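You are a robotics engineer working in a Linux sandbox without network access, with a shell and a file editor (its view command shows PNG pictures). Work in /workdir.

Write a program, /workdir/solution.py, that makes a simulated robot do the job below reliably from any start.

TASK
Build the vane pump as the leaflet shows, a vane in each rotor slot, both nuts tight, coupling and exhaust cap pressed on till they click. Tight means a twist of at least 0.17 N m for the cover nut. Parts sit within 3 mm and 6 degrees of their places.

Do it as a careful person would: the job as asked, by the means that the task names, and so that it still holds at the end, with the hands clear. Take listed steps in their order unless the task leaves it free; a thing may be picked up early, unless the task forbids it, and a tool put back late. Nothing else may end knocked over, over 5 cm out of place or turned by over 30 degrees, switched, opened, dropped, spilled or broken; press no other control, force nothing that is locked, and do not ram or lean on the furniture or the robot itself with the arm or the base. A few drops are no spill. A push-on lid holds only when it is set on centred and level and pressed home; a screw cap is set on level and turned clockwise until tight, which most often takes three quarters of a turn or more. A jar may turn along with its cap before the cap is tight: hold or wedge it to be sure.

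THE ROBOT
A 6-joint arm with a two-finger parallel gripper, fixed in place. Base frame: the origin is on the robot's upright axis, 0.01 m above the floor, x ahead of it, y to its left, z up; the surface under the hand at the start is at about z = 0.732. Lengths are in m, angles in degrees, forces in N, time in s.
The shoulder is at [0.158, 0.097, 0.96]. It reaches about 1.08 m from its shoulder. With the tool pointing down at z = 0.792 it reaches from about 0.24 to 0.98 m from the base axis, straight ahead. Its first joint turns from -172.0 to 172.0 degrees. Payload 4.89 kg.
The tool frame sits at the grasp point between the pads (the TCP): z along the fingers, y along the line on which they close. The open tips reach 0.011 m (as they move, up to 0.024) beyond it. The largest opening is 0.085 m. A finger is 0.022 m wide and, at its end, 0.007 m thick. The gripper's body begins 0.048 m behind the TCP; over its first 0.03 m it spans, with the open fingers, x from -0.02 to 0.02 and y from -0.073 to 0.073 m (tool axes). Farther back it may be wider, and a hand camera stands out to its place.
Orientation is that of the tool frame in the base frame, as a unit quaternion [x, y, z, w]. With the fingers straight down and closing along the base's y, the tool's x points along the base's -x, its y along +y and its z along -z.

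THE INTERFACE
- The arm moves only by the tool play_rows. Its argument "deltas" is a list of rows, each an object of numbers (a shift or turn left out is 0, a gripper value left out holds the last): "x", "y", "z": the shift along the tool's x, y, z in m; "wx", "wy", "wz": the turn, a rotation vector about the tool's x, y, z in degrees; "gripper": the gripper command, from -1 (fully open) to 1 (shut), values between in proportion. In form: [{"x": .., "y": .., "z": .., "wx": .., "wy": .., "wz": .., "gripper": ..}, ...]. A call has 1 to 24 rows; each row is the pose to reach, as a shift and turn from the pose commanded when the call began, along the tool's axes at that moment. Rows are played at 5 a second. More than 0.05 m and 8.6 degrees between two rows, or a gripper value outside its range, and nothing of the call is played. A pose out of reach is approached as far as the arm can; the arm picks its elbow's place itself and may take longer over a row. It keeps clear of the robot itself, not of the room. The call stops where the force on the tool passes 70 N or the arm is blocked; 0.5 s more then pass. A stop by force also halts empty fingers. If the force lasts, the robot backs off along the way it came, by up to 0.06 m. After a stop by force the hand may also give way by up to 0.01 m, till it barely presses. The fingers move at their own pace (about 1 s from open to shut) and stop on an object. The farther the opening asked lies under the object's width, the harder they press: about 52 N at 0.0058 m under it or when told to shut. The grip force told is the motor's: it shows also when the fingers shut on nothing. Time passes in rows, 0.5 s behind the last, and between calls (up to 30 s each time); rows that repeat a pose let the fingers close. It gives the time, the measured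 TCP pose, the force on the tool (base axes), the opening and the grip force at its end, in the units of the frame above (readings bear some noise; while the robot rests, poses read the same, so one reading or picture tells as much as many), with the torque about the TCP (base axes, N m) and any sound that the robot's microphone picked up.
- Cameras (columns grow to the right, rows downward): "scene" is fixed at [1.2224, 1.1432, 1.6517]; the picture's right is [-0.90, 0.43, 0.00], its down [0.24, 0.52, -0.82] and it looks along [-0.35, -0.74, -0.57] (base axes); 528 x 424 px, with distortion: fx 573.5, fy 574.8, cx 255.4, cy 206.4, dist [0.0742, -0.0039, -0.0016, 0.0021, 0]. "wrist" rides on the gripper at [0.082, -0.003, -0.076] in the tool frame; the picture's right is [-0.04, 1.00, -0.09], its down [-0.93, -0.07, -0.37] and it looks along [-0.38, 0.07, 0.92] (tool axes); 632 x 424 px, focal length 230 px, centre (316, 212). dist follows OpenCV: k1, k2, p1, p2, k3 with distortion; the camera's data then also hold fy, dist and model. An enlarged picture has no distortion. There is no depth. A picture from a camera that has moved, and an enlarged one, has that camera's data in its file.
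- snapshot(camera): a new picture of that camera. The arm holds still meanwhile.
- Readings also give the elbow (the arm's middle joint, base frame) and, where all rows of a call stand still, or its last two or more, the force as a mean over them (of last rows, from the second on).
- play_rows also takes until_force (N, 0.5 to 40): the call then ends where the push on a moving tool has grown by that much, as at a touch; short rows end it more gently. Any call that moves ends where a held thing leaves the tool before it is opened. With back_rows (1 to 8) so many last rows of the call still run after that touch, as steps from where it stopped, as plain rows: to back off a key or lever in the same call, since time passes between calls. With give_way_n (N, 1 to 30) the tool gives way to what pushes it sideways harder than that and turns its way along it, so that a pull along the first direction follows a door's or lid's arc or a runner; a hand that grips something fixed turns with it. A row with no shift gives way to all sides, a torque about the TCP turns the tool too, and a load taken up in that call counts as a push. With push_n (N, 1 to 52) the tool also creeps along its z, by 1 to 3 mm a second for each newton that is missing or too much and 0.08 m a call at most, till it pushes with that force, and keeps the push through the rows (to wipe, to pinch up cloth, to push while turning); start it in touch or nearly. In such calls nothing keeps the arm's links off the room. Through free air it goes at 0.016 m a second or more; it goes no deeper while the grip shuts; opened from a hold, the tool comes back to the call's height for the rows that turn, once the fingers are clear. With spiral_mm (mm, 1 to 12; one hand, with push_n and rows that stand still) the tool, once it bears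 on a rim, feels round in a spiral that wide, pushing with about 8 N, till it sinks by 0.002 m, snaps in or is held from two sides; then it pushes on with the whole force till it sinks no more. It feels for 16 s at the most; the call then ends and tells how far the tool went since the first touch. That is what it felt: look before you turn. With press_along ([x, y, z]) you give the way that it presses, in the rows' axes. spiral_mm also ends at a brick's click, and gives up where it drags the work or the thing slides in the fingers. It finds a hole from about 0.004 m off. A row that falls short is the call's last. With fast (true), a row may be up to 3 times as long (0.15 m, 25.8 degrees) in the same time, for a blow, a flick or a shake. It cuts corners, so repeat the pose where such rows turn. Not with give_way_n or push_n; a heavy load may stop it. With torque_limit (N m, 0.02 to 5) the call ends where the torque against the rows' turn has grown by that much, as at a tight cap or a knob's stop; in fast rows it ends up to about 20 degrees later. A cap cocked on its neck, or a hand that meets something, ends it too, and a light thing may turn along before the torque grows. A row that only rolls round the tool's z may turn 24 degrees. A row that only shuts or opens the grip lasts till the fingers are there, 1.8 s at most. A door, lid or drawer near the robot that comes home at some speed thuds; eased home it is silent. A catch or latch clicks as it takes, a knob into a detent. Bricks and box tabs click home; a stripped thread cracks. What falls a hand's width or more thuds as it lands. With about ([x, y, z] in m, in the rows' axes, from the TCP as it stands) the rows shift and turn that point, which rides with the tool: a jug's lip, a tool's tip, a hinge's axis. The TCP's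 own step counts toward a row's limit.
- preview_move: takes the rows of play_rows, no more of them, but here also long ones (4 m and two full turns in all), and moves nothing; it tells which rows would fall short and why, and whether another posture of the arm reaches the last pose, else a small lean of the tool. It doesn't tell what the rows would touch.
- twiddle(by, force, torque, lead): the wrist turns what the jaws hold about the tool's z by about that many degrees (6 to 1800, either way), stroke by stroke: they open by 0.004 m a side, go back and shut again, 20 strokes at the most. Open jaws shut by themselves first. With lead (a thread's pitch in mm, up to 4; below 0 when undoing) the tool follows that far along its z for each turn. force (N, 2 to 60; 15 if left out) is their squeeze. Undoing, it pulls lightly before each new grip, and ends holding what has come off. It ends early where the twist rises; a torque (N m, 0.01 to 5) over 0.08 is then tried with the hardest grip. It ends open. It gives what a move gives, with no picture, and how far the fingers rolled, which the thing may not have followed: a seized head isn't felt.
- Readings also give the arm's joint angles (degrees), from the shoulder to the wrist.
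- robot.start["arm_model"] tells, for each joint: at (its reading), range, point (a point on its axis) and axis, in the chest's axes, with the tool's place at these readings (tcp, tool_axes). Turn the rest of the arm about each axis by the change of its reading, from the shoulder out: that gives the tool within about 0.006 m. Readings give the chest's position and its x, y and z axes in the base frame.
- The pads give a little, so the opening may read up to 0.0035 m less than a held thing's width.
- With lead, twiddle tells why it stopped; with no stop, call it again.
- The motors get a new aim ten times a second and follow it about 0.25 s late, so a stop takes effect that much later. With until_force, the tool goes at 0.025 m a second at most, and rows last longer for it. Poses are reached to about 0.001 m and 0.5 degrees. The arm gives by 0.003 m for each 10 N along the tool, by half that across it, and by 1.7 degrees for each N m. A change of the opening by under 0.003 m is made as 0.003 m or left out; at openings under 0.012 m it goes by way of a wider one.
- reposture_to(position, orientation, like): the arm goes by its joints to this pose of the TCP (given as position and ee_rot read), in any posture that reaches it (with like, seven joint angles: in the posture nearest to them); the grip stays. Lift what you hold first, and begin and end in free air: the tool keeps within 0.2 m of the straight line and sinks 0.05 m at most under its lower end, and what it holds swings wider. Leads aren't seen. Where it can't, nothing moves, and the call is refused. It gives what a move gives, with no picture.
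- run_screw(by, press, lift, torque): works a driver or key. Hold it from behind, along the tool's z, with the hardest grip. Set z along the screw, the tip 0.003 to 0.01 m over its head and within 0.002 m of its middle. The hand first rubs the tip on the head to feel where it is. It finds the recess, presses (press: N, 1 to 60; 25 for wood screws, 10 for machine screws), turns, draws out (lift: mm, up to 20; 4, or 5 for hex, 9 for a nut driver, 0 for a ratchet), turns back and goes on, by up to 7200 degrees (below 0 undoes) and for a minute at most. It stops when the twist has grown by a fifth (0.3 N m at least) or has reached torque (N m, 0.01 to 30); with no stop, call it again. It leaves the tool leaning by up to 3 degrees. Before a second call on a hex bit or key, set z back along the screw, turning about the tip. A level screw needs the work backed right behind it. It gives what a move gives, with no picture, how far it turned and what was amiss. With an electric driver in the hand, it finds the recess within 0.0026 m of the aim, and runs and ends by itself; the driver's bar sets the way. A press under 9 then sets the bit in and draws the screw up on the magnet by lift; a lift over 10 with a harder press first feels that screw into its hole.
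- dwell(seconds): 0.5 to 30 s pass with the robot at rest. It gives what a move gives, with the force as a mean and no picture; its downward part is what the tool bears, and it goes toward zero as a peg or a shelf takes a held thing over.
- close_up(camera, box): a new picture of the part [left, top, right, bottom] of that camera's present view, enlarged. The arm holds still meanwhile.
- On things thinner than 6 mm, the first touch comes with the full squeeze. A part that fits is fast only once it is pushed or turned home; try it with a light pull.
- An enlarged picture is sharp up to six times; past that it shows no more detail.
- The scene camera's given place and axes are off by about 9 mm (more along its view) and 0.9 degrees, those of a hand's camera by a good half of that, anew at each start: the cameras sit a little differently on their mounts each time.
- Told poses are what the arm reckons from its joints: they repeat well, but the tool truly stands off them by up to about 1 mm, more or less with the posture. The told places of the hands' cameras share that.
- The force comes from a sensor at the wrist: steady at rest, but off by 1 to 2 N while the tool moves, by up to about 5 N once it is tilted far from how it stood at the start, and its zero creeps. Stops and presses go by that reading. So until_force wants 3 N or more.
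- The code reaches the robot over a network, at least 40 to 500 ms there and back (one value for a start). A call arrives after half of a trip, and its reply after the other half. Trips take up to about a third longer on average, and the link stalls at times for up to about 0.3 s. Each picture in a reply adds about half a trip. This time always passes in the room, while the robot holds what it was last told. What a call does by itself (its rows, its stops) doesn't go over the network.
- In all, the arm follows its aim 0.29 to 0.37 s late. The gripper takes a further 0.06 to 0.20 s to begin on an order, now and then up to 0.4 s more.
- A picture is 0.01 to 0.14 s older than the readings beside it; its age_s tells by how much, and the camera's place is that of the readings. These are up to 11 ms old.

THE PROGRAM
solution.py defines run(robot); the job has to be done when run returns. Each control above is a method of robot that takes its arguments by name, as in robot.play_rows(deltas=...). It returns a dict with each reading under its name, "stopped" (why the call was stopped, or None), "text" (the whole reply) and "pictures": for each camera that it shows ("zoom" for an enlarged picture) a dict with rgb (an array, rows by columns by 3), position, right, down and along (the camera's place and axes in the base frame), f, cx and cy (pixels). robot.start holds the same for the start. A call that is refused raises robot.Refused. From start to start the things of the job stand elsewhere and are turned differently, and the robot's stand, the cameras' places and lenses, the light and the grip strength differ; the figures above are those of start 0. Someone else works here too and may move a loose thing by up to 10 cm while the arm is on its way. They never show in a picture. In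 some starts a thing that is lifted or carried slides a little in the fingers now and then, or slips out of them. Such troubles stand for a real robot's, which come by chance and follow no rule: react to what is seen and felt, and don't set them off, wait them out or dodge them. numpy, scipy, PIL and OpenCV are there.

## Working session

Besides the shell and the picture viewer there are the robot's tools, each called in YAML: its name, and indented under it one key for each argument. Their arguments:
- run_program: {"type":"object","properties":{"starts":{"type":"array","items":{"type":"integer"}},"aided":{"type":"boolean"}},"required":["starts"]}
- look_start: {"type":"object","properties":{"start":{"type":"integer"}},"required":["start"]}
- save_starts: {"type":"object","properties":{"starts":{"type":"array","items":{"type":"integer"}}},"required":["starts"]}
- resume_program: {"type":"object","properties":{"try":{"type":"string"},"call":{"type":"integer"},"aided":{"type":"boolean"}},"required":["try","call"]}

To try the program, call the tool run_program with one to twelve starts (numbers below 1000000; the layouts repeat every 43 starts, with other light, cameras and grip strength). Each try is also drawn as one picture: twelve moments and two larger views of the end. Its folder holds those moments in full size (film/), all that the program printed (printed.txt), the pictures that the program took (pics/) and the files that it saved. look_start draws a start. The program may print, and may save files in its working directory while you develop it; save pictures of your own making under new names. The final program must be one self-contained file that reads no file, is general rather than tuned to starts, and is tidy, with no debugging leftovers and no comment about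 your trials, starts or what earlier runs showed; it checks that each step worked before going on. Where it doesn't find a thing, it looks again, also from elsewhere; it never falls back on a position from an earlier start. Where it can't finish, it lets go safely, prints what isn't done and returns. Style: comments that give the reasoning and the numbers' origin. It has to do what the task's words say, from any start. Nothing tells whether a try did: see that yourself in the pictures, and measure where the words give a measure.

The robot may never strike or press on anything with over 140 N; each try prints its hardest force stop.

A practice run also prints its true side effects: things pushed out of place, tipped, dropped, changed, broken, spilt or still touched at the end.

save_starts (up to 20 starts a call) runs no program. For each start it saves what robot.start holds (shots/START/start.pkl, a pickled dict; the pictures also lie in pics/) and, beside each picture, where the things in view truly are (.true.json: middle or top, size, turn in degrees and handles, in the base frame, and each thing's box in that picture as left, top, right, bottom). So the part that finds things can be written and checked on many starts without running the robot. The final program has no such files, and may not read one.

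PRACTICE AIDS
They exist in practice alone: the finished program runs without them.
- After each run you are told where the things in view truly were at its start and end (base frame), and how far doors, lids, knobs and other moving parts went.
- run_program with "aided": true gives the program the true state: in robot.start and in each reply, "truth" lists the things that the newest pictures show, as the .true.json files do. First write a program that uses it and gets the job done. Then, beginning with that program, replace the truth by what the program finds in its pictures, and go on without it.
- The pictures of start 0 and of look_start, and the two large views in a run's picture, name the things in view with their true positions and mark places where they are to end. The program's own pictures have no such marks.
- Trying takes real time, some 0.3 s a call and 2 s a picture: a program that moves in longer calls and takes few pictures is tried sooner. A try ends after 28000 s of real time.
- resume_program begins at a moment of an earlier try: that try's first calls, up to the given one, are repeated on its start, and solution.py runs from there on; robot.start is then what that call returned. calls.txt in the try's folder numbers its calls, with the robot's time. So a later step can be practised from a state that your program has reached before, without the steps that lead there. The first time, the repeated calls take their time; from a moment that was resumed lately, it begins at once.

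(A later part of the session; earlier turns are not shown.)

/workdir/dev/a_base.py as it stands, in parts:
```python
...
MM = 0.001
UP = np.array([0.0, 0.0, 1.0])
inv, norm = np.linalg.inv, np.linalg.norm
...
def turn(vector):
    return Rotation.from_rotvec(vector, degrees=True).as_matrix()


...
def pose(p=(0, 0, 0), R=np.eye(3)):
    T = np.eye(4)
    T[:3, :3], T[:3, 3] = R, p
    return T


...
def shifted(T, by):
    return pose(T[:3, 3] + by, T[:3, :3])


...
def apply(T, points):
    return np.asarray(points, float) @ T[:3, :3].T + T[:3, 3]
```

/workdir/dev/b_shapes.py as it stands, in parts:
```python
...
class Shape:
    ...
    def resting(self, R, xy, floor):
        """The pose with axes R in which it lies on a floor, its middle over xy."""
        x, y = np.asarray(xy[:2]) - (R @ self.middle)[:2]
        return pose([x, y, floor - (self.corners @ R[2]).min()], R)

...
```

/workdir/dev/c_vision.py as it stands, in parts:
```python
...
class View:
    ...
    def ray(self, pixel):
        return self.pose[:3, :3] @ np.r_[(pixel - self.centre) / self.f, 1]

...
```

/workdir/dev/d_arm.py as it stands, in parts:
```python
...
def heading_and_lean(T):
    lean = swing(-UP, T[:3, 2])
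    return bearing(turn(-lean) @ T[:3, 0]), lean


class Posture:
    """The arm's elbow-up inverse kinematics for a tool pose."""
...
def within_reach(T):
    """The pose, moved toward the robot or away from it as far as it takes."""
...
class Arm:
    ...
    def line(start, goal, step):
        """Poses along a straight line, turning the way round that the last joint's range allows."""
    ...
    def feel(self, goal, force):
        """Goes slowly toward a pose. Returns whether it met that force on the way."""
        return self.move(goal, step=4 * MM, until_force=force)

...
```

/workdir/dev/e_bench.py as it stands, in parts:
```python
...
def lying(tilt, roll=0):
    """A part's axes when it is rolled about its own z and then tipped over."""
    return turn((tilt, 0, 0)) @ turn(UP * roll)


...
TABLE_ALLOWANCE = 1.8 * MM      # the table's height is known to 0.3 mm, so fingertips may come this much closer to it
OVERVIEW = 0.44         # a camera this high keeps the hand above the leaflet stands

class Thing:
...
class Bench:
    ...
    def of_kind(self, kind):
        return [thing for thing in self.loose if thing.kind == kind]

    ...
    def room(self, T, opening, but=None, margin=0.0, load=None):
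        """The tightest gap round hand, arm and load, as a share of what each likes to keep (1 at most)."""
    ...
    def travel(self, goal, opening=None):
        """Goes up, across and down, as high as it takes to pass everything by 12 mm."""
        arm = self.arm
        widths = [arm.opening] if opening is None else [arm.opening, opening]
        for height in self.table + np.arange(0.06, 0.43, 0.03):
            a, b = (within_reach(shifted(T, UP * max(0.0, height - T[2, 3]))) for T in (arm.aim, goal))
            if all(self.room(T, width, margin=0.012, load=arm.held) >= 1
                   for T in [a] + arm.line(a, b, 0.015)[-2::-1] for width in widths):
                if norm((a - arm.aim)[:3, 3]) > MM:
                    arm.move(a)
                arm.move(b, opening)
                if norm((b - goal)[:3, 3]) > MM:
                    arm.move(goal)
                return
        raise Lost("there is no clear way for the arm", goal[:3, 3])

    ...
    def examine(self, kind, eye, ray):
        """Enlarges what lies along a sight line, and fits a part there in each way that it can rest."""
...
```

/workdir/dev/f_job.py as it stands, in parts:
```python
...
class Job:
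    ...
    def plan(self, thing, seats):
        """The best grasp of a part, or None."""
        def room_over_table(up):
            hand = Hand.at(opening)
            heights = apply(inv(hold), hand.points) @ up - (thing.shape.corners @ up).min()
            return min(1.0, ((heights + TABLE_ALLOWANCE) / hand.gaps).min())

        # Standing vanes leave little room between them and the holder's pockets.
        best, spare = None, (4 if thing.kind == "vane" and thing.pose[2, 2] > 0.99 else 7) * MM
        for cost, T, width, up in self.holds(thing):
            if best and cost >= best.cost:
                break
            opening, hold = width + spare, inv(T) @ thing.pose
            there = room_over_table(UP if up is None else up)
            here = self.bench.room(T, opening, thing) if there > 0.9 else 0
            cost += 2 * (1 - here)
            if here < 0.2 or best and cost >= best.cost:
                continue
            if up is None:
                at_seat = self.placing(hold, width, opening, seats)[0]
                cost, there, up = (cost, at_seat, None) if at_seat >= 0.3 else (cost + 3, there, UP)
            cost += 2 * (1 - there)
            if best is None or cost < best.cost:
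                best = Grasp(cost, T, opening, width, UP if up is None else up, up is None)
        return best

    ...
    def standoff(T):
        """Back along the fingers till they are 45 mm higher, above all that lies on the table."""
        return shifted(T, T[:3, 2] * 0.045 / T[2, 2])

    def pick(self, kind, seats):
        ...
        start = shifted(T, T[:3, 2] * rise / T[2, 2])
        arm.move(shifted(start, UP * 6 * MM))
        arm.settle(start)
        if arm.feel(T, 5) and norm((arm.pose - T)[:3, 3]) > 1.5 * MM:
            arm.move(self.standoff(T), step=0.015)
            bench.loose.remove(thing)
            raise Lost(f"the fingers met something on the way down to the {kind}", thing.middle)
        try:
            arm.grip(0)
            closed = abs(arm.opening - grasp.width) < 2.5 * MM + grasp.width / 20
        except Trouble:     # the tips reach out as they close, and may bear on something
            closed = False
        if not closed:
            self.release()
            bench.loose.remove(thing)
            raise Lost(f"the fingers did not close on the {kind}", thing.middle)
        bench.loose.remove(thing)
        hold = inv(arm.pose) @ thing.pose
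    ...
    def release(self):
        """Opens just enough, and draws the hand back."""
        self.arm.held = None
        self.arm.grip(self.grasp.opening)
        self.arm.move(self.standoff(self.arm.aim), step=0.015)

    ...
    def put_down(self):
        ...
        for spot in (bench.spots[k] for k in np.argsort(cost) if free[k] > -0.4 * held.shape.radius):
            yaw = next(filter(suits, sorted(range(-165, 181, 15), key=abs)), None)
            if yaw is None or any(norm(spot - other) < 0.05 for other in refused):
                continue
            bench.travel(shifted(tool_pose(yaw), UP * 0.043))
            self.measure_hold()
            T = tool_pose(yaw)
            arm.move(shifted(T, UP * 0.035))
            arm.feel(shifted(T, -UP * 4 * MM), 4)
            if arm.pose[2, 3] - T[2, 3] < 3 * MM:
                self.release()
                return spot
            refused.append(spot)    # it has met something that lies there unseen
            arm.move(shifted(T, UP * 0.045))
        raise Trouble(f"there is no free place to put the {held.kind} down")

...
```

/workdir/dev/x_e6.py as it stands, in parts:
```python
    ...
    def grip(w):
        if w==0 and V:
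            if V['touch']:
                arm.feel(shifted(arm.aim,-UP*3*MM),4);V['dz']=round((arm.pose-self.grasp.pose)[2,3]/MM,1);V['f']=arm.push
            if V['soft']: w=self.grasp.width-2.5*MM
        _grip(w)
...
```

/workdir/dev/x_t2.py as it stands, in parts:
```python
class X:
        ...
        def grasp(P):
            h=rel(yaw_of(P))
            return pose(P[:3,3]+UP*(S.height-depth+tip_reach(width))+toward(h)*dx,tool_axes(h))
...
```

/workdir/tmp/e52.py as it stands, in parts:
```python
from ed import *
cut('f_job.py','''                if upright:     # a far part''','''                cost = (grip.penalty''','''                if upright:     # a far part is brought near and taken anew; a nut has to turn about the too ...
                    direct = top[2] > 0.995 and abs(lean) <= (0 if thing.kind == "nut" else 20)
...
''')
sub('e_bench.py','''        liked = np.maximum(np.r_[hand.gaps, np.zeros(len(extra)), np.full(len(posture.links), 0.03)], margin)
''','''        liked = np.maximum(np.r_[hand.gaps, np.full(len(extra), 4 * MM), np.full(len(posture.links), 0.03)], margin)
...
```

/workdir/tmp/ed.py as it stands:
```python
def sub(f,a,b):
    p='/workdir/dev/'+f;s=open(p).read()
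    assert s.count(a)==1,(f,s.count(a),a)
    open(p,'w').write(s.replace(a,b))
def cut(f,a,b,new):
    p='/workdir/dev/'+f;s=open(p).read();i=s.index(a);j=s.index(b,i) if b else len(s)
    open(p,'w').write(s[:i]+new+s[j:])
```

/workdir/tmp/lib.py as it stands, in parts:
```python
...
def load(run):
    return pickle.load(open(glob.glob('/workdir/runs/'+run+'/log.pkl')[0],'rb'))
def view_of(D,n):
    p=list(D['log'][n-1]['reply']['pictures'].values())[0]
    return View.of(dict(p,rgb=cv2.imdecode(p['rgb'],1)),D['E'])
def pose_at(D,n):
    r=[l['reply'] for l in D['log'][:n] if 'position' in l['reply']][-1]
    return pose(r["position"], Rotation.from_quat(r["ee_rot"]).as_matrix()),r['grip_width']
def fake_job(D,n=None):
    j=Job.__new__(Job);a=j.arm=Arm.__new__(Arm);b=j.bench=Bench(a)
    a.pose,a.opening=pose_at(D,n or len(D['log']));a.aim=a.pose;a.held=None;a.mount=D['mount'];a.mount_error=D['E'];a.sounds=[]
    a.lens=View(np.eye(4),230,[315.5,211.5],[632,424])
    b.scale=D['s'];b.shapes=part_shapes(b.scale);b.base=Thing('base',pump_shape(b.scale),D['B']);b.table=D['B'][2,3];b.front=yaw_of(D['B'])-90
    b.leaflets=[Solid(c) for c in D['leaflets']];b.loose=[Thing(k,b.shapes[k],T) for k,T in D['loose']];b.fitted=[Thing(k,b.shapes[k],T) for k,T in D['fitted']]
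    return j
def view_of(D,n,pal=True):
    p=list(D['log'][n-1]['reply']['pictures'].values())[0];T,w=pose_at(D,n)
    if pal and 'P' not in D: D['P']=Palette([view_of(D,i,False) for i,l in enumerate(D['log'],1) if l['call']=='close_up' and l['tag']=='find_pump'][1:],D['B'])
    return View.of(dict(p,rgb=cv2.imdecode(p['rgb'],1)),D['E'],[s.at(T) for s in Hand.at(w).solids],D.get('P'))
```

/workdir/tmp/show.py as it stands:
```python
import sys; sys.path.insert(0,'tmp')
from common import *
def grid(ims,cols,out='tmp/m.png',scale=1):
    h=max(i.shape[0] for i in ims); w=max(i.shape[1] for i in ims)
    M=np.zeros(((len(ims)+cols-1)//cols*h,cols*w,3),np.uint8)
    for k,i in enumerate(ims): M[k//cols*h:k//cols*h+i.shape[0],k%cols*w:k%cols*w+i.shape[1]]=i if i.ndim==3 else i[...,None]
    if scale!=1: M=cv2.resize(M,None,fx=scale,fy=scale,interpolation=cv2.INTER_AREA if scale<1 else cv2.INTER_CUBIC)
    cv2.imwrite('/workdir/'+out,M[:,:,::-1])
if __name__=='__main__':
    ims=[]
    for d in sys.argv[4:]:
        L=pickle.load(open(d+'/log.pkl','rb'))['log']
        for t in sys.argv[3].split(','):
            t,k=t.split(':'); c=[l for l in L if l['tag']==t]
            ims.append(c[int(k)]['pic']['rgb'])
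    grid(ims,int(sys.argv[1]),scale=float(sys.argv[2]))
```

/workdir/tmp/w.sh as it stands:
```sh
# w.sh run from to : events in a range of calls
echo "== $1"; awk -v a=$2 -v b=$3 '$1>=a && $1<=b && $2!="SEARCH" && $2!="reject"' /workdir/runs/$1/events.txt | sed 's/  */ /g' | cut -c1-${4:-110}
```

```bash
cd /workdir; sh tmp/w.sh 042_start109 160 200; cat > tmp/t_p1.py <<'E'
from lib import *
D=load('042_start88')
for s in (0.95,0.96,0.97,0.98,0.99,1.0,1.02,1.04):
    D['s']=s;j=fake_job(D);b=j.bench;b.loose=[];b.fitted=[];out=[]
    for kind,R in (('vane',lying(90)),('vane',lying(90,90)),('cap',lying(90)),('cap',lying(180)),('nut',lying(90)),('nut',lying(59)),('nut',lying(180)),('strainer',lying(72)),('strainer',lying(90)),('strainer',lying(180)),('coupling',lying(90)),('coupling',lying(180)),('rotor',lying(90)),('cover',lying(180)),('stator',lying(90))):
        sh=b.shapes[kind];t=Thing(kind,sh,sh.resting(turn(UP*(-20))@R,[0.55,0.3,0],b.table));t0=time.time()
        g=j.plan(t,[]);out.append(f"{kind[:3]} {g.cost:.1f}/{norm(heading_and_lean(g.pose)[1]):.0f}" if g else kind+' none')
    print(s,*out)
E
python tmp/t_p1.py
```

```text
== 042_start109
160 measure vane 0.90 [-0.8 -0.5 -1. ] err[-1.9 -1.1 0.1] yaw-58 tilt90/90
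166 picked vane cost 11.92 lean 42 direct False w 11.70 H [ 2.5 0. 29. ]
168 hold [ 1.4 0.4 -2.4] [0.3 1.1 0.6] err[0.4 0.6 3.9] yaw-0 tilt1/180
173 hold [ 0.3 -0.1 0.1] [0. 0.1 0.4] err[0.3 0.4 3.9] yaw-1 tilt0/179
177 ! travel ['stopped in row 9: the held thing left the tool; the commanded pose is now the measured one']
177 RAISE travel the vane slipped out of the fingers
180 admit vane 0.66 [ 434. -202. 2.] err[-0. -0.4 0.1] yaw88 tilt90/90
180 RESULT {'touch': 1, 'soft': 0, 'lean': 42, 'stage': 'picked', 'dz': np.float64(-1.1), 'f': 0.0, 'cost': 11
184 measure vane 0.88 [ 0. -0.1 -0. ] err[ 0. -0.4 0.1] yaw88 tilt90/90
190 picked vane cost 11.36 lean 28 direct False w 11.70 H [ 1.2 0.1 27.1]
192 hold [ 0.2 -0.1 0.1] [-0. 0.1 -0.3] err[-0.7 -0.3 0.2] yaw0 tilt180/180
196 put_down [ 420. -160. 3.]
199 admit vane 0.72 [ 421. -160. 14.] 
199 RESULT {'touch': 1, 'soft': 1, 'lean': 28, 'stage': 'down', 'dz': np.float64(-1.0), 'f': 1.1, 'cost': 11.4
0.95 van 11.4/35 van 6.5/28 cap 6.4/28 cap 6.7/28 nut 6.5/28 nut 4.4/0 nut 8.1/35 str 5.4/10 str 6.6/28 str 9.6/55 cou 6.1/28 cou 6.0/28 rot 6.0/28 cov 7.0/28 sta 4.3/0
0.96 van 11.5/35 van 6.5/28 cap 6.4/28 cap 6.7/28 nut 6.5/28 nut 4.4/0 nut 8.1/35 str 5.4/10 str 6.6/28 str 9.6/55 cou 6.1/28 cou 6.0/28 rot 6.0/28 cov 7.0/28 sta 4.3/0
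0.97 van 11.4/35 van 6.4/28 cap 6.3/28 cap 6.6/35 nut 6.5/28 nut 4.4/0 nut 8.1/35 str 5.3/10 str 6.5/28 str 9.6/55 cou 6.1/28 cou 5.9/28 rot 6.0/28 cov 7.0/28 sta 4.3/0
0.98 van 11.4/35 van 6.4/28 cap 6.3/28 cap 6.6/35 nut 6.5/28 nut 4.4/0 nut 8.1/35 str 5.3/10 str 6.5/28 str 9.6/55 cou 6.1/28 cou 5.9/28 rot 6.0/28 cov 7.0/28 sta 4.3/0
0.99 van 11.4/35 van 6.4/28 cap 6.3/28 cap 6.6/35 nut 6.5/28 nut 4.3/0 nut 8.1/35 str 5.3/10 str 6.5/28 str 9.6/55 cou 6.1/28 cou 5.9/28 rot 6.0/28 cov 7.0/28 sta 4.3/0
1.0 van 10.5/28 van 6.3/28 cap 6.3/28 cap 6.5/35 nut 6.5/28 nut 4.3/0 nut 8.1/35 str 5.3/10 str 6.5/28 str 9.6/55 cou 6.1/28 cou 5.9/28 rot 6.0/28 cov 7.0/28 sta 4.3/0
1.02 van 10.4/28 van 6.3/28 cap 6.3/28 cap 6.3/35 nut 6.5/28 nut 4.3/0 nut 8.1/35 str 5.3/10 str 6.5/28 str 9.2/60 cou 6.0/28 cou 5.9/28 rot 5.9/28 cov 7.0/28 sta 4.3/0
1.04 van 9.9/28 van 6.3/28 cap 6.2/28 cap 6.3/35 nut 6.5/28 nut 4.3/0 nut 8.1/35 str 5.3/10 str 6.5/28 str 9.2/60 cou 6.0/28 cou 5.9/28 rot 5.9/28 cov 6.9/28 sta 4.3/0
```

```bash
cd /workdir && cat tmp/t_25.py | head -20; cat > tmp/t_p2.py <<'E'
from lib import *
import t_25
D=load('041_start123');j=fake_job(D,821);b=j.bench;a=j.arm;t_25.b=b
for i in range(817,824): print(i,D['log'][i-1]['call'],D['log'][i-1]['tag'])
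v=view_of(D,816);a.close_up=lambda p:v;b.loose=b.of_kind('holder');b.fitted=[]
t=b.examine('strainer',v.eye,v.ray(v.size/2));g=j.plan(t,[]);T=j.standoff(g.pose)
print(g.cost,heading_and_lean(T),Posture(T).__dict__['stretch'],Posture(T).roll,Posture(T).pan,Posture(g.pose).stretch,b.room(T,g.opening),Posture(T).too_near,Posture(g.pose).too_near,Posture(g.pose).roll)
for h in b.table+np.arange(0.06,0.43,0.09):
    A,B=(within_reach(shifted(X,UP*max(0,h-X[2,3]))) for X in (a.aim,T))
    print([(round(b.room(X,g.opening,margin=0.012),1),round(Posture(X).roll)) for X in a.line(A,B,0.03)])
E
python tmp/t_p2.py | cut -c1-300
```

```text
from lib import *
def pp(T):
    p=Posture(T);h,l=heading_and_lean(T);return f"{T[:3,3]} h{T[2,3]-b.table:.3f} hd{h:.0f} lean{norm(l):.0f} st{p.stretch:.3f} roll{p.roll:.0f} {p.possible}"
def why(T,opening,but=None,margin=0):
    po,hand=Posture(T),Hand.at(opening);P=np.vstack([apply(T,hand.points),po.links]);n=len(hand.points)
    rad=np.r_[np.zeros(n),np.full(len(po.links),.06)];liked=np.maximum(np.r_[hand.gaps,np.full(len(po.links),.02)],margin);out=[]
    for name,G in [('table',P[:,2]-b.table+TABLE_ALLOWANCE)]+[('leaf',s.gap(P)) for s in b.leaflets]+[(t.kind,np.min([s.gap(P) for s in t.solids],0)) for t in [b.base]+b.fitted+b.loose if t is not but]:
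        g=(G-rad)/liked;k=g.argmin()
        if g[k]<1: out.append(f"{name} {(G-rad)[k]/MM:.0f}mm at {(hand.points[k]/MM).round() if k<n else 'link%d'%(k-n)}")
    return out
if __name__=='__main__':
  D=load('025_start25');j=fake_job(D,50);b=j.bench;a=j.arm
  th=b.of_kind('rotor')[0];seats=[Seat(b.base,0,SHAFT_Y,DECK,[45,135,225,315],SHAFT_TOP-DECK,0,0)]
  g=j.plan(th,seats);print(pp(g.pose))
  def tr(T,o=None):
    print('goal',pp(T),b.room(T,o,margin=0.012),why(T,o,None,0.012))
    for h in (0.1,0.2,0.3,0.42): print('  ',pp(shifted(T,UP*(b.table+h-T[2,3]))))
    raise Trouble()
  b.travel=tr
  try: b.measure(th,j.standoff(g.pose),g.opening)
817 close_up examine
818 close_up examine
819 play_rows travel
820 play_rows travel
821 close_up measure
822 play_rows travel
823 play_rows travel
5.931265345298013 (np.float64(-44.081364805371685), array([ 1.8, 12.1, -0. ])) 0.4226634414132785 -163.15567347306515 -27.641765828481326 0.40204356205879094 1.0 False False -163.5216336160849
[(1.0, -167), (1.0, -166), (1.0, -164), (1.0, -164), (1.0, -163), (1.0, -163)]
[(1.0, -167), (1.0, -165), (1.0, -164), (1.0, -163), (1.0, -163)]
[(1.0, -167), (1.0, -165), (1.0, -164), (1.0, -163), (1.0, -163)]
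[(1.0, -167), (1.0, -165), (1.0, -164), (1.0, -163), (1.0, -163)]
[(1.0, -167), (1.0, -165), (1.0, -164), (1.0, -163), (1.0, -163)]
```

```bash
cd /workdir && cat > tmp/e53.py <<'E'
from ed import *
sub('f_job.py','''            if here < 0.2 or best and cost >= best.cost:
                continue
''','''            if here < 0.2 or best and cost >= best.cost or self.bench.room(self.standoff(T), opening, margin=PASSING) < 1:
                continue
''')
sub('f_job.py','''            arm.grip(0)
            closed =''','''            # The full squeeze tends to flick a lying vane out from under the pads' corners.
            arm.grip(grasp.width - 2.5 * MM if kind == "vane" and thing.pose[2, 2] < 0.9 else 0)
            closed =''')
sub('f_job.py','''            arm.feel(shifted(T, -UP * 4 * MM), 4)
            if arm.pose[2, 3] - T[2, 3] < 3 * MM:
                self.release()
                return spot
            refused.append(spot)    # it has met something that lies there unseen
''','''            arm.feel(shifted(T, -UP * 6 * MM), 4)
            # An early touch is something that lies there unseen or, if it recurs, a hold that was misjudged.
            if arm.pose[2, 3] - T[2, 3] < (3 + 2 * len(refused)) * MM:
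                self.release()
                return spot
            refused.append(spot)
''')
s=open('/workdir/dev/e_bench.py').read().replace('margin=0.012','margin=PASSING').replace('to pass everything by 12 mm.','to pass everything.')
open('/workdir/dev/e_bench.py','w').write(s)
sub('e_bench.py','''OVERVIEW = 0.44''','''PASSING = 0.012         # the gap kept on fast moves, where the arm lags and cuts corners
OVERVIEW = 0.44''')
sub('f_job.py','''            if here < 0.2 or best and cost >= best.cost or self.bench.room(self.standoff(T), opening, margin=PASSING) < 1:
''','''            if (here < 0.2 or best and cost >= best.cost
                    or self.bench.room(self.standoff(T), opening, margin=PASSING) < 1):
''')
E
cd tmp && python e53.py && cd .. && cat dev/x_e4.py; grep -h -B1 -A0 "left the tool" runs/0{19,2?,37,40}_*/events.txt | grep -c "left the tool"; python - <<'E'
import sys;sys.path[:0]=['/workdir/tmp']
from lib import *
for d in sorted(glob.glob('/workdir/runs/02[2-9]_*')+glob.glob('/workdir/runs/037_*')+glob.glob('/workdir/runs/040_*')):
    try: E=open(d+'/events.txt').read().split('\n')
    except: continue
    ns=[(int(l.split()[0]),l.split()[4],l.split()[2]) for l in E if 'RAISE' in l and 'slipped' in l]
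    if not ns: continue
    D=load(d.split('/')[-1])
    for n,k,w in ns:
        m=max(int(l.split()[0]) for l in E if ' measure ' in l and int(l.split()[0])<n)
        p=apply(inv(D['B']),pose_at(D,n)[0][:3,3])/MM;q=apply(inv(D['B']),pose_at(D,m)[0][:3,3])/MM
        print(d[-11:],k,w,p.round(),round(norm((p-q)[:2])),end=' | ')
E
```

```text
# practice only: every part is let fall once on its way, to exercise the recovery
_pick=Job.pick;_set_on=Job.set_on;DUE=[0];RNG=[]
def set_on(self,*a):
    DUE[0]=1;return _set_on(self,*a)
def pick(self,kind,seats):
    _pick(self,kind,seats)
    if not DUE[0]: return
    DUE[0]=0;arm,bench=self.arm,self.bench
    if not RNG: RNG.append(np.random.default_rng(int(abs(bench.table)*1e7)%99991))
    g=RNG[0];way=(bench.base.pose-arm.aim)[:3,3]*[1,1,0]
    for _ in range(30):
        T=turned(shifted(arm.aim,unit(way)*min(norm(way),g.uniform(0,0.1))+UP*g.uniform(0,0.07)),toward(g.uniform(0,360))*g.uniform(0,30),arm.aim[:3,3])
        if bench.room(T,arm.opening+0.02,margin=0.012,load=arm.held)>=1: bench.travel(T);break
    p=apply(arm.pose,arm.held.middle);arm.held=None;arm.grip(min(0.085,arm.opening+0.02));ev('DROP',kind,pf(p))
    raise Lost('drop',p)
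Job.pick=pick;Job.set_on=set_on
18
025_start27 stator travel [-120. -150.  150.] 1 | 028_start13 cover travel [-240.   17.   81.] 49 | 029_start10 vane lower [ -9.  -6. 107.] 248 | 029_start22 vane pick [298.  -5.  97.] 1 | 029_start27 vane insert [ 13. -33. 125.] 174 | /029_start3 vane pick [264.  92.  97.] 3 | /029_start3 vane travel [136.  56. 180.] 74 | 029_start38 vane travel [ 15. -34. 180.] 316 | 037_start22 cover pick [-345.  -34.   80.] 17 | /037_start9 vane pick [234.  15.  89.] 1 | /037_start9 cap travel [ 43.  47. 112.] 105 | 040_start37 cover travel [-116.  -69.  122.] 201 | 040_start60 nut travel [ 18. -39. 150.] 197 | 040_start62 vane travel [ 13. -31. 149.] 298 | 
```

```bash
cd /workdir && ls dev tmp | head -150 && cat tmp/b.sh && cat tmp/ev.sh && wc -l dev/*.py
```

```text
dev:
a_base.py
b_shapes.py
c_vision.py
d_arm.py
e_bench.py
explib.py
f_job.py
x_core.py
x_data.py
x_dbg.py
x_e1.py
x_e2.py
x_e3.py
x_e4.py
x_e5.py
x_e6.py
x_run.py
x_t1.py
x_t2.py
x_util.py

tmp:
b.bak
b.sh
b0.pkl
b1.pkl
b1_old.pkl
b1u.pkl
col.pkl
common.py
dev_bak39
dev_bak40
e1.py
e40.py
e41.py
e42.py
e43.py
e44.py
e45.py
e46.py
e47.py
e48.py
e49.py
e50.py
e51.py
e52.py
e53.py
ed.py
ev.sh
geo.py
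geo2.py
k1.txt
k2.txt
ksim.py
lay_0.pkl
lay_1.pkl
lay_11.pkl
lay_12.pkl
lay_14.pkl
lay_18.pkl
lay_2.pkl
lay_20.pkl
lay_23.pkl
lay_25.pkl
lay_27.pkl
lay_30.pkl
lay_38.pkl
lay_4.pkl
lay_8.pkl
lib.py
m.png
m2.png
mont.py
pics.py
pp.py
r1.py
s2.py
s3.py
show.py
stats.py
t.py
t_25.py
t_b0.py
t_b1.py
t_b2.py
t_body.py
t_c2.py
t_c3.py
t_c4.py
t_c5.py
t_c6.py
t_cal.py
t_cmd.py
t_col.py
t_col2.py
t_d1.py
t_dim.py
t_e6.py
t_h.py
t_h2.py
t_h3.py
t_h4.py
t_hold.py
t_leaf.py
t_loc.py
t_ov.py
t_p.py
t_p1.py
t_p2.py
t_pr.py
t_r1.py
t_rings.py
t_sc.py
t_tr.py
t_v.py
t_v2.py
t_v3.py
t_v4.py
t_v5.py
t_v6.py
t_v7.py
t_v8.py
t_v9.py
t_x1.py
t_x2.py
t_x3.py
top.py
w.sh
x3_new.pkl
x3_old.pkl
cd /workdir; cat dev/[a-f]_*.py dev/x_dbg.py > solution.py; python -c "import solution"
# ev.sh run : only the unusual events
for d in /workdir/runs/$1_*; do echo "== $(basename $d)"; python - $d/events.txt <<'PY'
import sys,re
for l in open(sys.argv[1]):
    l=l.rstrip();w=l.split()
    if len(w)<2: continue
    e=re.search(r'err\[(.*?)\]',l);big=e and max(abs(float(x)) for x in e.group(1).split())>2.6
    t=re.search(r'tilt(\d+)/(\d+)',l);big=big or t and min(abs(int(t[1])-int(t[2])),abs(180-int(t[1])-int(t[2])))>3
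    low=w[1] in('measure','seen','admit') and float(w[3])<0.42 and w[2]!='holder'
    h=w[1]=='hold' and max(abs(float(x)) for g in re.findall(r' \[(.*?)\]',l) for x in g.split())>2.2
    odd=re.search(r'DROP|WALK|RAISE|FAILED|SEARCH|put_down|unseen|slow|direct False|thud|crack|limit|reach|lean [1-9]',l) or w[1]=='survey' and '{} leaflets 2' not in l
    if big and 'holder' not in l or low or odd or h: print(l[:130])
PY
done
   102 dev/a_base.py
   204 dev/b_shapes.py
   363 dev/c_vision.py
   191 dev/d_arm.py
   406 dev/e_bench.py
    46 dev/explib.py
   607 dev/f_job.py
   118 dev/x_core.py
    34 dev/x_data.py
    79 dev/x_dbg.py
    22 dev/x_e1.py
    29 dev/x_e2.py
    27 dev/x_e3.py
    17 dev/x_e4.py
    40 dev/x_e5.py
    35 dev/x_e6.py
    15 dev/x_run.py
    20 dev/x_t1.py
    58 dev/x_t2.py
    41 dev/x_util.py
  2454 total
```

```bash
cd /workdir && cat dev/a_base.py dev/b_shapes.py
```

```text
"""Builds the vane pump of the leaflet.

The leaflet's steps: rotor on the square shaft, stator over the studs, four
vanes, cover, two nuts, coupling, then exhaust cap and inlet strainer.

Every place is measured with the hand camera, by fitting the edges of solid
models to enlarged pictures. The camera's mount is first calibrated on the
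pump's base, which also gives the table's height and the size of this kit.
Lengths are in m and angles in degrees, unless a comment or MM says otherwise.
Poses are 4 x 4 matrices in the robot's base frame.
"""
import contextlib
import functools
import itertools
from collections import namedtuple

import cv2
import numpy as np
from scipy.ndimage import center_of_mass
from scipy.optimize import least_squares
from scipy.spatial import ConvexHull
from scipy.spatial.transform import Rotation

MM = 0.001
UP = np.array([0.0, 0.0, 1.0])
inv, norm = np.linalg.inv, np.linalg.norm


class Trouble(Exception):
    """A step did not work; the text says what was seen or felt."""


class Lost(Trouble):
    """A trouble that calls for a fresh look round a place: a part was moved, knocked over, dropped or not reached."""

    def __init__(self, text, place):
        super().__init__(text)
        self.place = place


# ---------------------------------------------------------------- geometry

def unit(v):
    return v / np.maximum(norm(v, axis=-1, keepdims=True), 1e-12)


def wrap(angle, period=360):
    return (angle + period / 2) % period - period / 2


def bearing(v):
    return np.degrees(np.arctan2(v[1], v[0]))


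def toward(angle):
    return np.array([np.cos(np.radians(angle)), np.sin(np.radians(angle)), 0.0])


def angle_between(a, b):
    return np.degrees(np.arctan2(norm(np.cross(a, b)), np.dot(a, b)))


def turn(vector):
    return Rotation.from_rotvec(vector, degrees=True).as_matrix()


def turn_vector(R):
    return Rotation.from_matrix(R).as_rotvec(degrees=True)


def swing(a, b):
    """The shortest turn that takes direction a to direction b, as a vector."""
    return unit(np.cross(a, b)) * angle_between(a, b)


def pose(p=(0, 0, 0), R=np.eye(3)):
    T = np.eye(4)
    T[:3, :3], T[:3, 3] = R, p
    return T


def level(p, yaw=0.0):
    return pose(p, turn(UP * yaw))


def yaw_of(T):
    return bearing(T[:3, 0])


def shifted(T, by):
    return pose(T[:3, 3] + by, T[:3, :3])


def turned(T, vector, about):
    R = turn(vector)
    return pose(about + R @ (T[:3, 3] - about), R @ T[:3, :3])


def apply(T, points):
    return np.asarray(points, float) @ T[:3, :3].T + T[:3, 3]


# ------------------------------------------------------------------ models

class Solid:
    """A convex body, by its corners and its bounding planes."""

    def __init__(self, corners, planes=None):
        self.corners = np.asarray(corners, float)
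        if planes is None:
            planes = np.unique(ConvexHull(self.corners).equations.round(6), axis=0)
        self.planes = planes
        self.middle, self.top = self.corners.mean(0), self.corners[:, 2].max()
        self.radius = norm(self.corners - self.middle, axis=1).max()

    def at(self, T):
        return Solid(apply(T, self.corners), self.planes @ inv(T))

    def gap(self, points):
        """A lower bound of each point's distance; negative inside."""
        return (points @ self.planes[:, :3].T + self.planes[:, 3]).max(1)

    def hides(self, eye, points):
        """Which sight lines cross the body. It is shrunk by 0.15 mm so that its own surface shows."""
        start = self.planes[:, :3] @ eye + self.planes[:, 3] + 0.15 * MM
        rate = (points - eye) @ self.planes[:, :3].T + 1e-15
        t = -start / rate
        return np.where(rate < 0, t, 0).max(1) < np.where(rate > 0, t, 1).min(1)


def ring(radius, z, x=0.0, y=0.0, sides=32, start=0.0):
    a = np.radians(start + np.arange(sides) * 360 / sides)
    return np.c_[x + radius * np.cos(a), y + radius * np.sin(a), np.full(sides, z)]


def rectangle(half_x, half_y, z, x=0.0, y=0.0):
    return np.array([[x + i * half_x, y + j * half_y, z] for i, j in ((-1, -1), (1, -1), (1, 1), (-1, 1))])


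def drum(radius, foot, top, x=0.0, y=0.0, chamfer=0.0):
    levels = [(radius, foot + chamfer), (radius, top - chamfer)]
    if chamfer:
        levels += [(radius - chamfer, foot), (radius - chamfer, top)]
    return np.vstack([ring(r, z, x, y) for r, z in levels])


def block(half_x, half_y, foot, top, x=0.0, y=0.0):
    return np.vstack([rectangle(half_x, half_y, z, x, y) for z in (foot, top)])


def flange(z):
    """The outline that stator and cover share."""
    points = np.vstack([ring(27.9, z, sides=48), ring(10.6, z, x=STUD_X), ring(10.6, z, x=-STUD_X)])
    return points[ConvexHull(points[:, :2]).vertices]


def rotor_face(z):
    """The rotor's end face: four arcs with a slot between each two."""
    slot = [[18.2, -2.25, z], [7.5, -2.25, z], [7.5, 2.25, z], [18.2, 2.25, z]]
    quarter = np.vstack([slot, ring(18.35, z)[1:8]])
    return np.vstack([quarter @ turn(UP * a).T for a in (0, 90, 180, 270)])


def along_loop(loop, spacing):
    """Evenly spaced points on a closed line (12 at least), and its direction at each."""
    steps = np.roll(loop, -1, 0) - loop
    ends = np.r_[0, np.cumsum(norm(steps, axis=1))]
    count = max(12, int(ends[-1] / spacing))
    at = (np.arange(count) + 0.5) * ends[-1] / count
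    k = np.searchsorted(ends, at) - 1
    directions = unit(steps)[k]
    return loop[k] + directions * (at - ends[k])[:, None], directions


class Shape:
    """A thing's model, given in mm: convex solids, sharp lines on them, and spots of known colour."""

    def __init__(self, scale, solids, lines, spots=(), spacing=1.5, silhouette=True):
        k = scale * MM
        self.solids = [Solid(corners * k) for corners in solids]
        self.spacing, self.silhouette = spacing * k, silhouette
        self.lines = [along_loop(loop * k, self.spacing) for loop in lines]
        self.spots = [(colour, points * k) for colour, points in spots]
        self.colour = spots[0][0] if spots else None    # its main one
        self.corners = np.vstack([solid.corners for solid in self.solids])
        self.outline = np.vstack([self.corners] + [points for points, _ in self.lines])
        self.height = self.corners[:, 2].max()
        self.radius = norm(self.corners[:, :2], axis=1).max()
        self.middle = UP * self.height / 2

    def at(self, T):
        return [solid.at(T) for solid in self.solids]

    def resting(self, R, xy, floor):
        """The pose with axes R in which it lies on a floor, its middle over xy."""
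        x, y = np.asarray(xy[:2]) - (R @ self.middle)[:2]
        return pose([x, y, floor - (self.corners @ R[2]).min()], R)

    def edges(self, view, T, blockers=()):
        """Points on the edges that the view should show, and the edges' directions."""
        solids = self.at(T)
        lines = [(apply(T, points), directions @ T[:3, :3].T) for points, directions in self.lines]
        for solid in solids if self.silhouette else ():
            hull = cv2.convexHull(view.project(solid.corners).astype(np.float32), returnPoints=False)
            lines.append(along_loop(solid.corners[hull[:, 0]], self.spacing))
        points, directions = map(np.vstack, zip(*lines))
        seen = view.sees(points, solids + list(blockers))
        return points[seen], directions[seen]

    def patches(self, view, T, blockers=()):
        """The spots that the view should show at more than a grazing angle, by colour."""
        def facing(directions):
            return np.min([solid.gap(points + 3 * MM * directions) for solid in solids], 0) / (3 * MM)

        solids = self.at(T)
        for colour, points in self.spots:
            points = apply(T, points)
            seen = view.sees(points, solids + list(blockers)) & (facing(unit(view.eye - points)) > 0.35)
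            if colour == "grey":    # the sides of bare metal mirror the table
                seen &= facing(UP) > 0.5
            if seen.any():
                yield colour, points[seen]


# The kit's dimensions in mm at scale 1, triangulated from close-ups. All its
# parts share one scale. The pump's frame: origin on the table under the middle
# of the blue plate, y from the label side to the two ports, z up.
DECK = 40.3                     # the machined top that rotor and stator stand on
STUD_X, STUD_Y, STUD_TOP = 39.6, -23.1, 83.6
SHAFT_Y, SHAFT_TOP = -19.8, 97.1
SQUARE_YAW = 45.0               # the shaft's flats against the plate's sides
PORT_X, PORT_Y = 33.0, 38.5     # exhaust nipple at +x, inlet at -x
NIPPLE_TOP, INLET_TOP = 63.6, 62.8
PLATE_X, PLATE_Y = 80.0, 72.0
BOLTS = rectangle(71.5, 62.7, 11.0)
VANE_RADIUS = 13.45             # a vane's middle, when its edge is flush with the rotor
HOLDER_FLOOR = 7.7              # the vanes stand this high, in or beside their pockets


def pump_shape(scale):
    solids = [block(PLATE_X, PLATE_Y, 0, 7), block(56, 58.3, 7, 37), block(53.9, 56.1, 37, DECK),
              drum(2.75, DECK, STUD_TOP, STUD_X, STUD_Y, 0.8), drum(2.75, DECK, STUD_TOP, -STUD_X, STUD_Y, 0.8),
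              drum(5.6, DECK, 67, 0, SHAFT_Y), drum(3.85, DECK, SHAFT_TOP, 0, SHAFT_Y, 1.45),
              drum(11, DECK, 51.5, PORT_X, PORT_Y), drum(5.5, DECK, NIPPLE_TOP, PORT_X, PORT_Y, 1.1),
              drum(10.5, DECK, 60, -PORT_X, PORT_Y), drum(14.3, 60, INLET_TOP, -PORT_X, PORT_Y)]
    lines = [ring(5.1, z, x, y, sides=6, start=30) for x, y, z in BOLTS]
    lines += [rectangle(53.9, 56.1, DECK), ring(2.4, SHAFT_TOP, 0, SHAFT_Y),
              ring(1.95, STUD_TOP, STUD_X, STUD_Y), ring(1.95, STUD_TOP, -STUD_X, STUD_Y),
              ring(4.4, NIPPLE_TOP, PORT_X, PORT_Y),
              ring(14.15, INLET_TOP, -PORT_X, PORT_Y), ring(7.8, INLET_TOP, -PORT_X, PORT_Y)]
    return Shape(scale, solids, lines, spacing=3.0, silhouette=False)


def part_shapes(scale):
    """The loose things, each upright on z = 0 as it goes on the pump."""
    boss = SHAFT_Y - STUD_Y     # the rotor runs off-centre, so the cover fits one way round only
    pockets, vane = (-52, -17.3, 17.3, 52), block(5.75, 1.95, 0, 27)
    slot_mouth = np.array([[19.1, -2.25, 1], [19.1, 2.25, 1], [19.1, 2.25, 26.2], [19.1, -2.25, 26.2]])

    def stud_holes(z):
        return [ring(3.2, z, x) for x in (STUD_X, -STUD_X)]

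    def dots(*rings):
        return np.vstack([ring(*r, sides=8, start=22.5) for r in rings])

    def flange_dots(radius, z):
        return dots((radius, z), (7, z, STUD_X), (7, z, -STUD_X))

    return {
        "rotor": Shape(scale, [drum(19.2, 0, 27.2, chamfer=0.85)],
                       [line for z in (0, 27.2) for line in (rotor_face(z), rectangle(4.5, 4.5, z))]
                       + [slot_mouth @ turn(UP * a).T for a in (0, 90, 180, 270)],
                       [("grey", dots((14, 27.2), (10, 27.2), (14, 0), (10, 0), (19.2, 5), (19.2, 22))),
                        ("dark", dots((2, 27.2), (2, 0)))]),
        "stator": Shape(scale, [np.vstack([flange(0), flange(27.5)])],
                        [line for z in (0, 27.5) for line in [flange(z), ring(23.1, z, sides=48)] + stud_holes(z)],
                        [("grey", np.vstack([flange_dots(25.5, 0), flange_dots(25.5, 27.5), flange(14)]))],
                        spacing=3.0),
        "cover": Shape(scale, [np.vstack([flange(0), flange(7.7)]), drum(12.4, 7.7, 16.5, 0, boss)],
                       stud_holes(0) + stud_holes(7.7) + [ring(4.4, z, 0, boss) for z in (0, 16.5)]
                       + [flange(7.7), ring(12.4, 16.5, 0, boss)],
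                       [("blue", np.vstack([flange_dots(22, 0), flange_dots(22, 7.7)]))],
                       spacing=2.5),
        "vane": Shape(scale, [vane], [vane[:4], vane[4:], vane[[0, 3, 7, 4]], vane[[1, 2, 6, 5]]],
                      [("brown", np.vstack([block(3, 0.5, 0, 27), block(3, 1.95, 7, 20), block(5.75, 0.5, 12, 22)]))],
                      spacing=1.0, silhouette=False),
        "nut": Shape(scale, [drum(12.1, 7.7, 19.3, chamfer=0.9), drum(7, 0, 7.7)],
                     [ring(11.1, 19.3), ring(3.1, 19.3), ring(3.1, 0)],
                     [("brass", dots((7.5, 19.3), (9.5, 7.7), (12.1, 13))), ("dark", dots((1, 19.3), (1, 0)))]),
        "coupling": Shape(scale, [drum(12.9, 0, 23.1, chamfer=0.4)], [ring(8.7, 23.1), ring(13, 20.3)],
                          [("brown", np.vstack([dots((3, 23.1), (9, 0)), drum(12.9, 5, 14)])),
                           ("dark", dots((11, 23.1), (13, 21.5)))]),
        "cap": Shape(scale, [np.vstack([ring(9.7, 0), ring(10.1, 0.5), drum(10.5, 17.6, 19.4), ring(9.5, 20.3)])],
                     [ring(5.3, 0)],
                     [("red", dots((3, 20.3), (7.5, 20.3), (8, 0), (10.5, 10))), ("dark", dots((2, 0)))]),
        "strainer": Shape(scale, [drum(11.3, 13.2, 22, chamfer=0.3), drum(7.1, 0, 13.2)],
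                          [ring(6.5, 22), ring(11, 22)],
                          [("green", dots((9, 22), (9, 13.2), (11.5, 17.5))), ("dark", dots((3, 22), (7.1, 6)))]),
        "holder": Shape(scale, [block(69.2, 19.2, 0, HOLDER_FLOOR)] + [block(6, 10, 7, 16.3, x) for x in pockets],
                        [rectangle(69.2, 19.2, HOLDER_FLOOR)] + [rectangle(2.5, 6.3, 16.3, x) for x in pockets],
                        [("grey", np.vstack([rectangle(x, y, HOLDER_FLOOR) for x, y in ((20, 16), (66, 16), (66, 5))])),
                         ("table", rectangle(72.5, 10, HOLDER_FLOOR))],
                        spacing=4.0, silhouette=False),
    }
```

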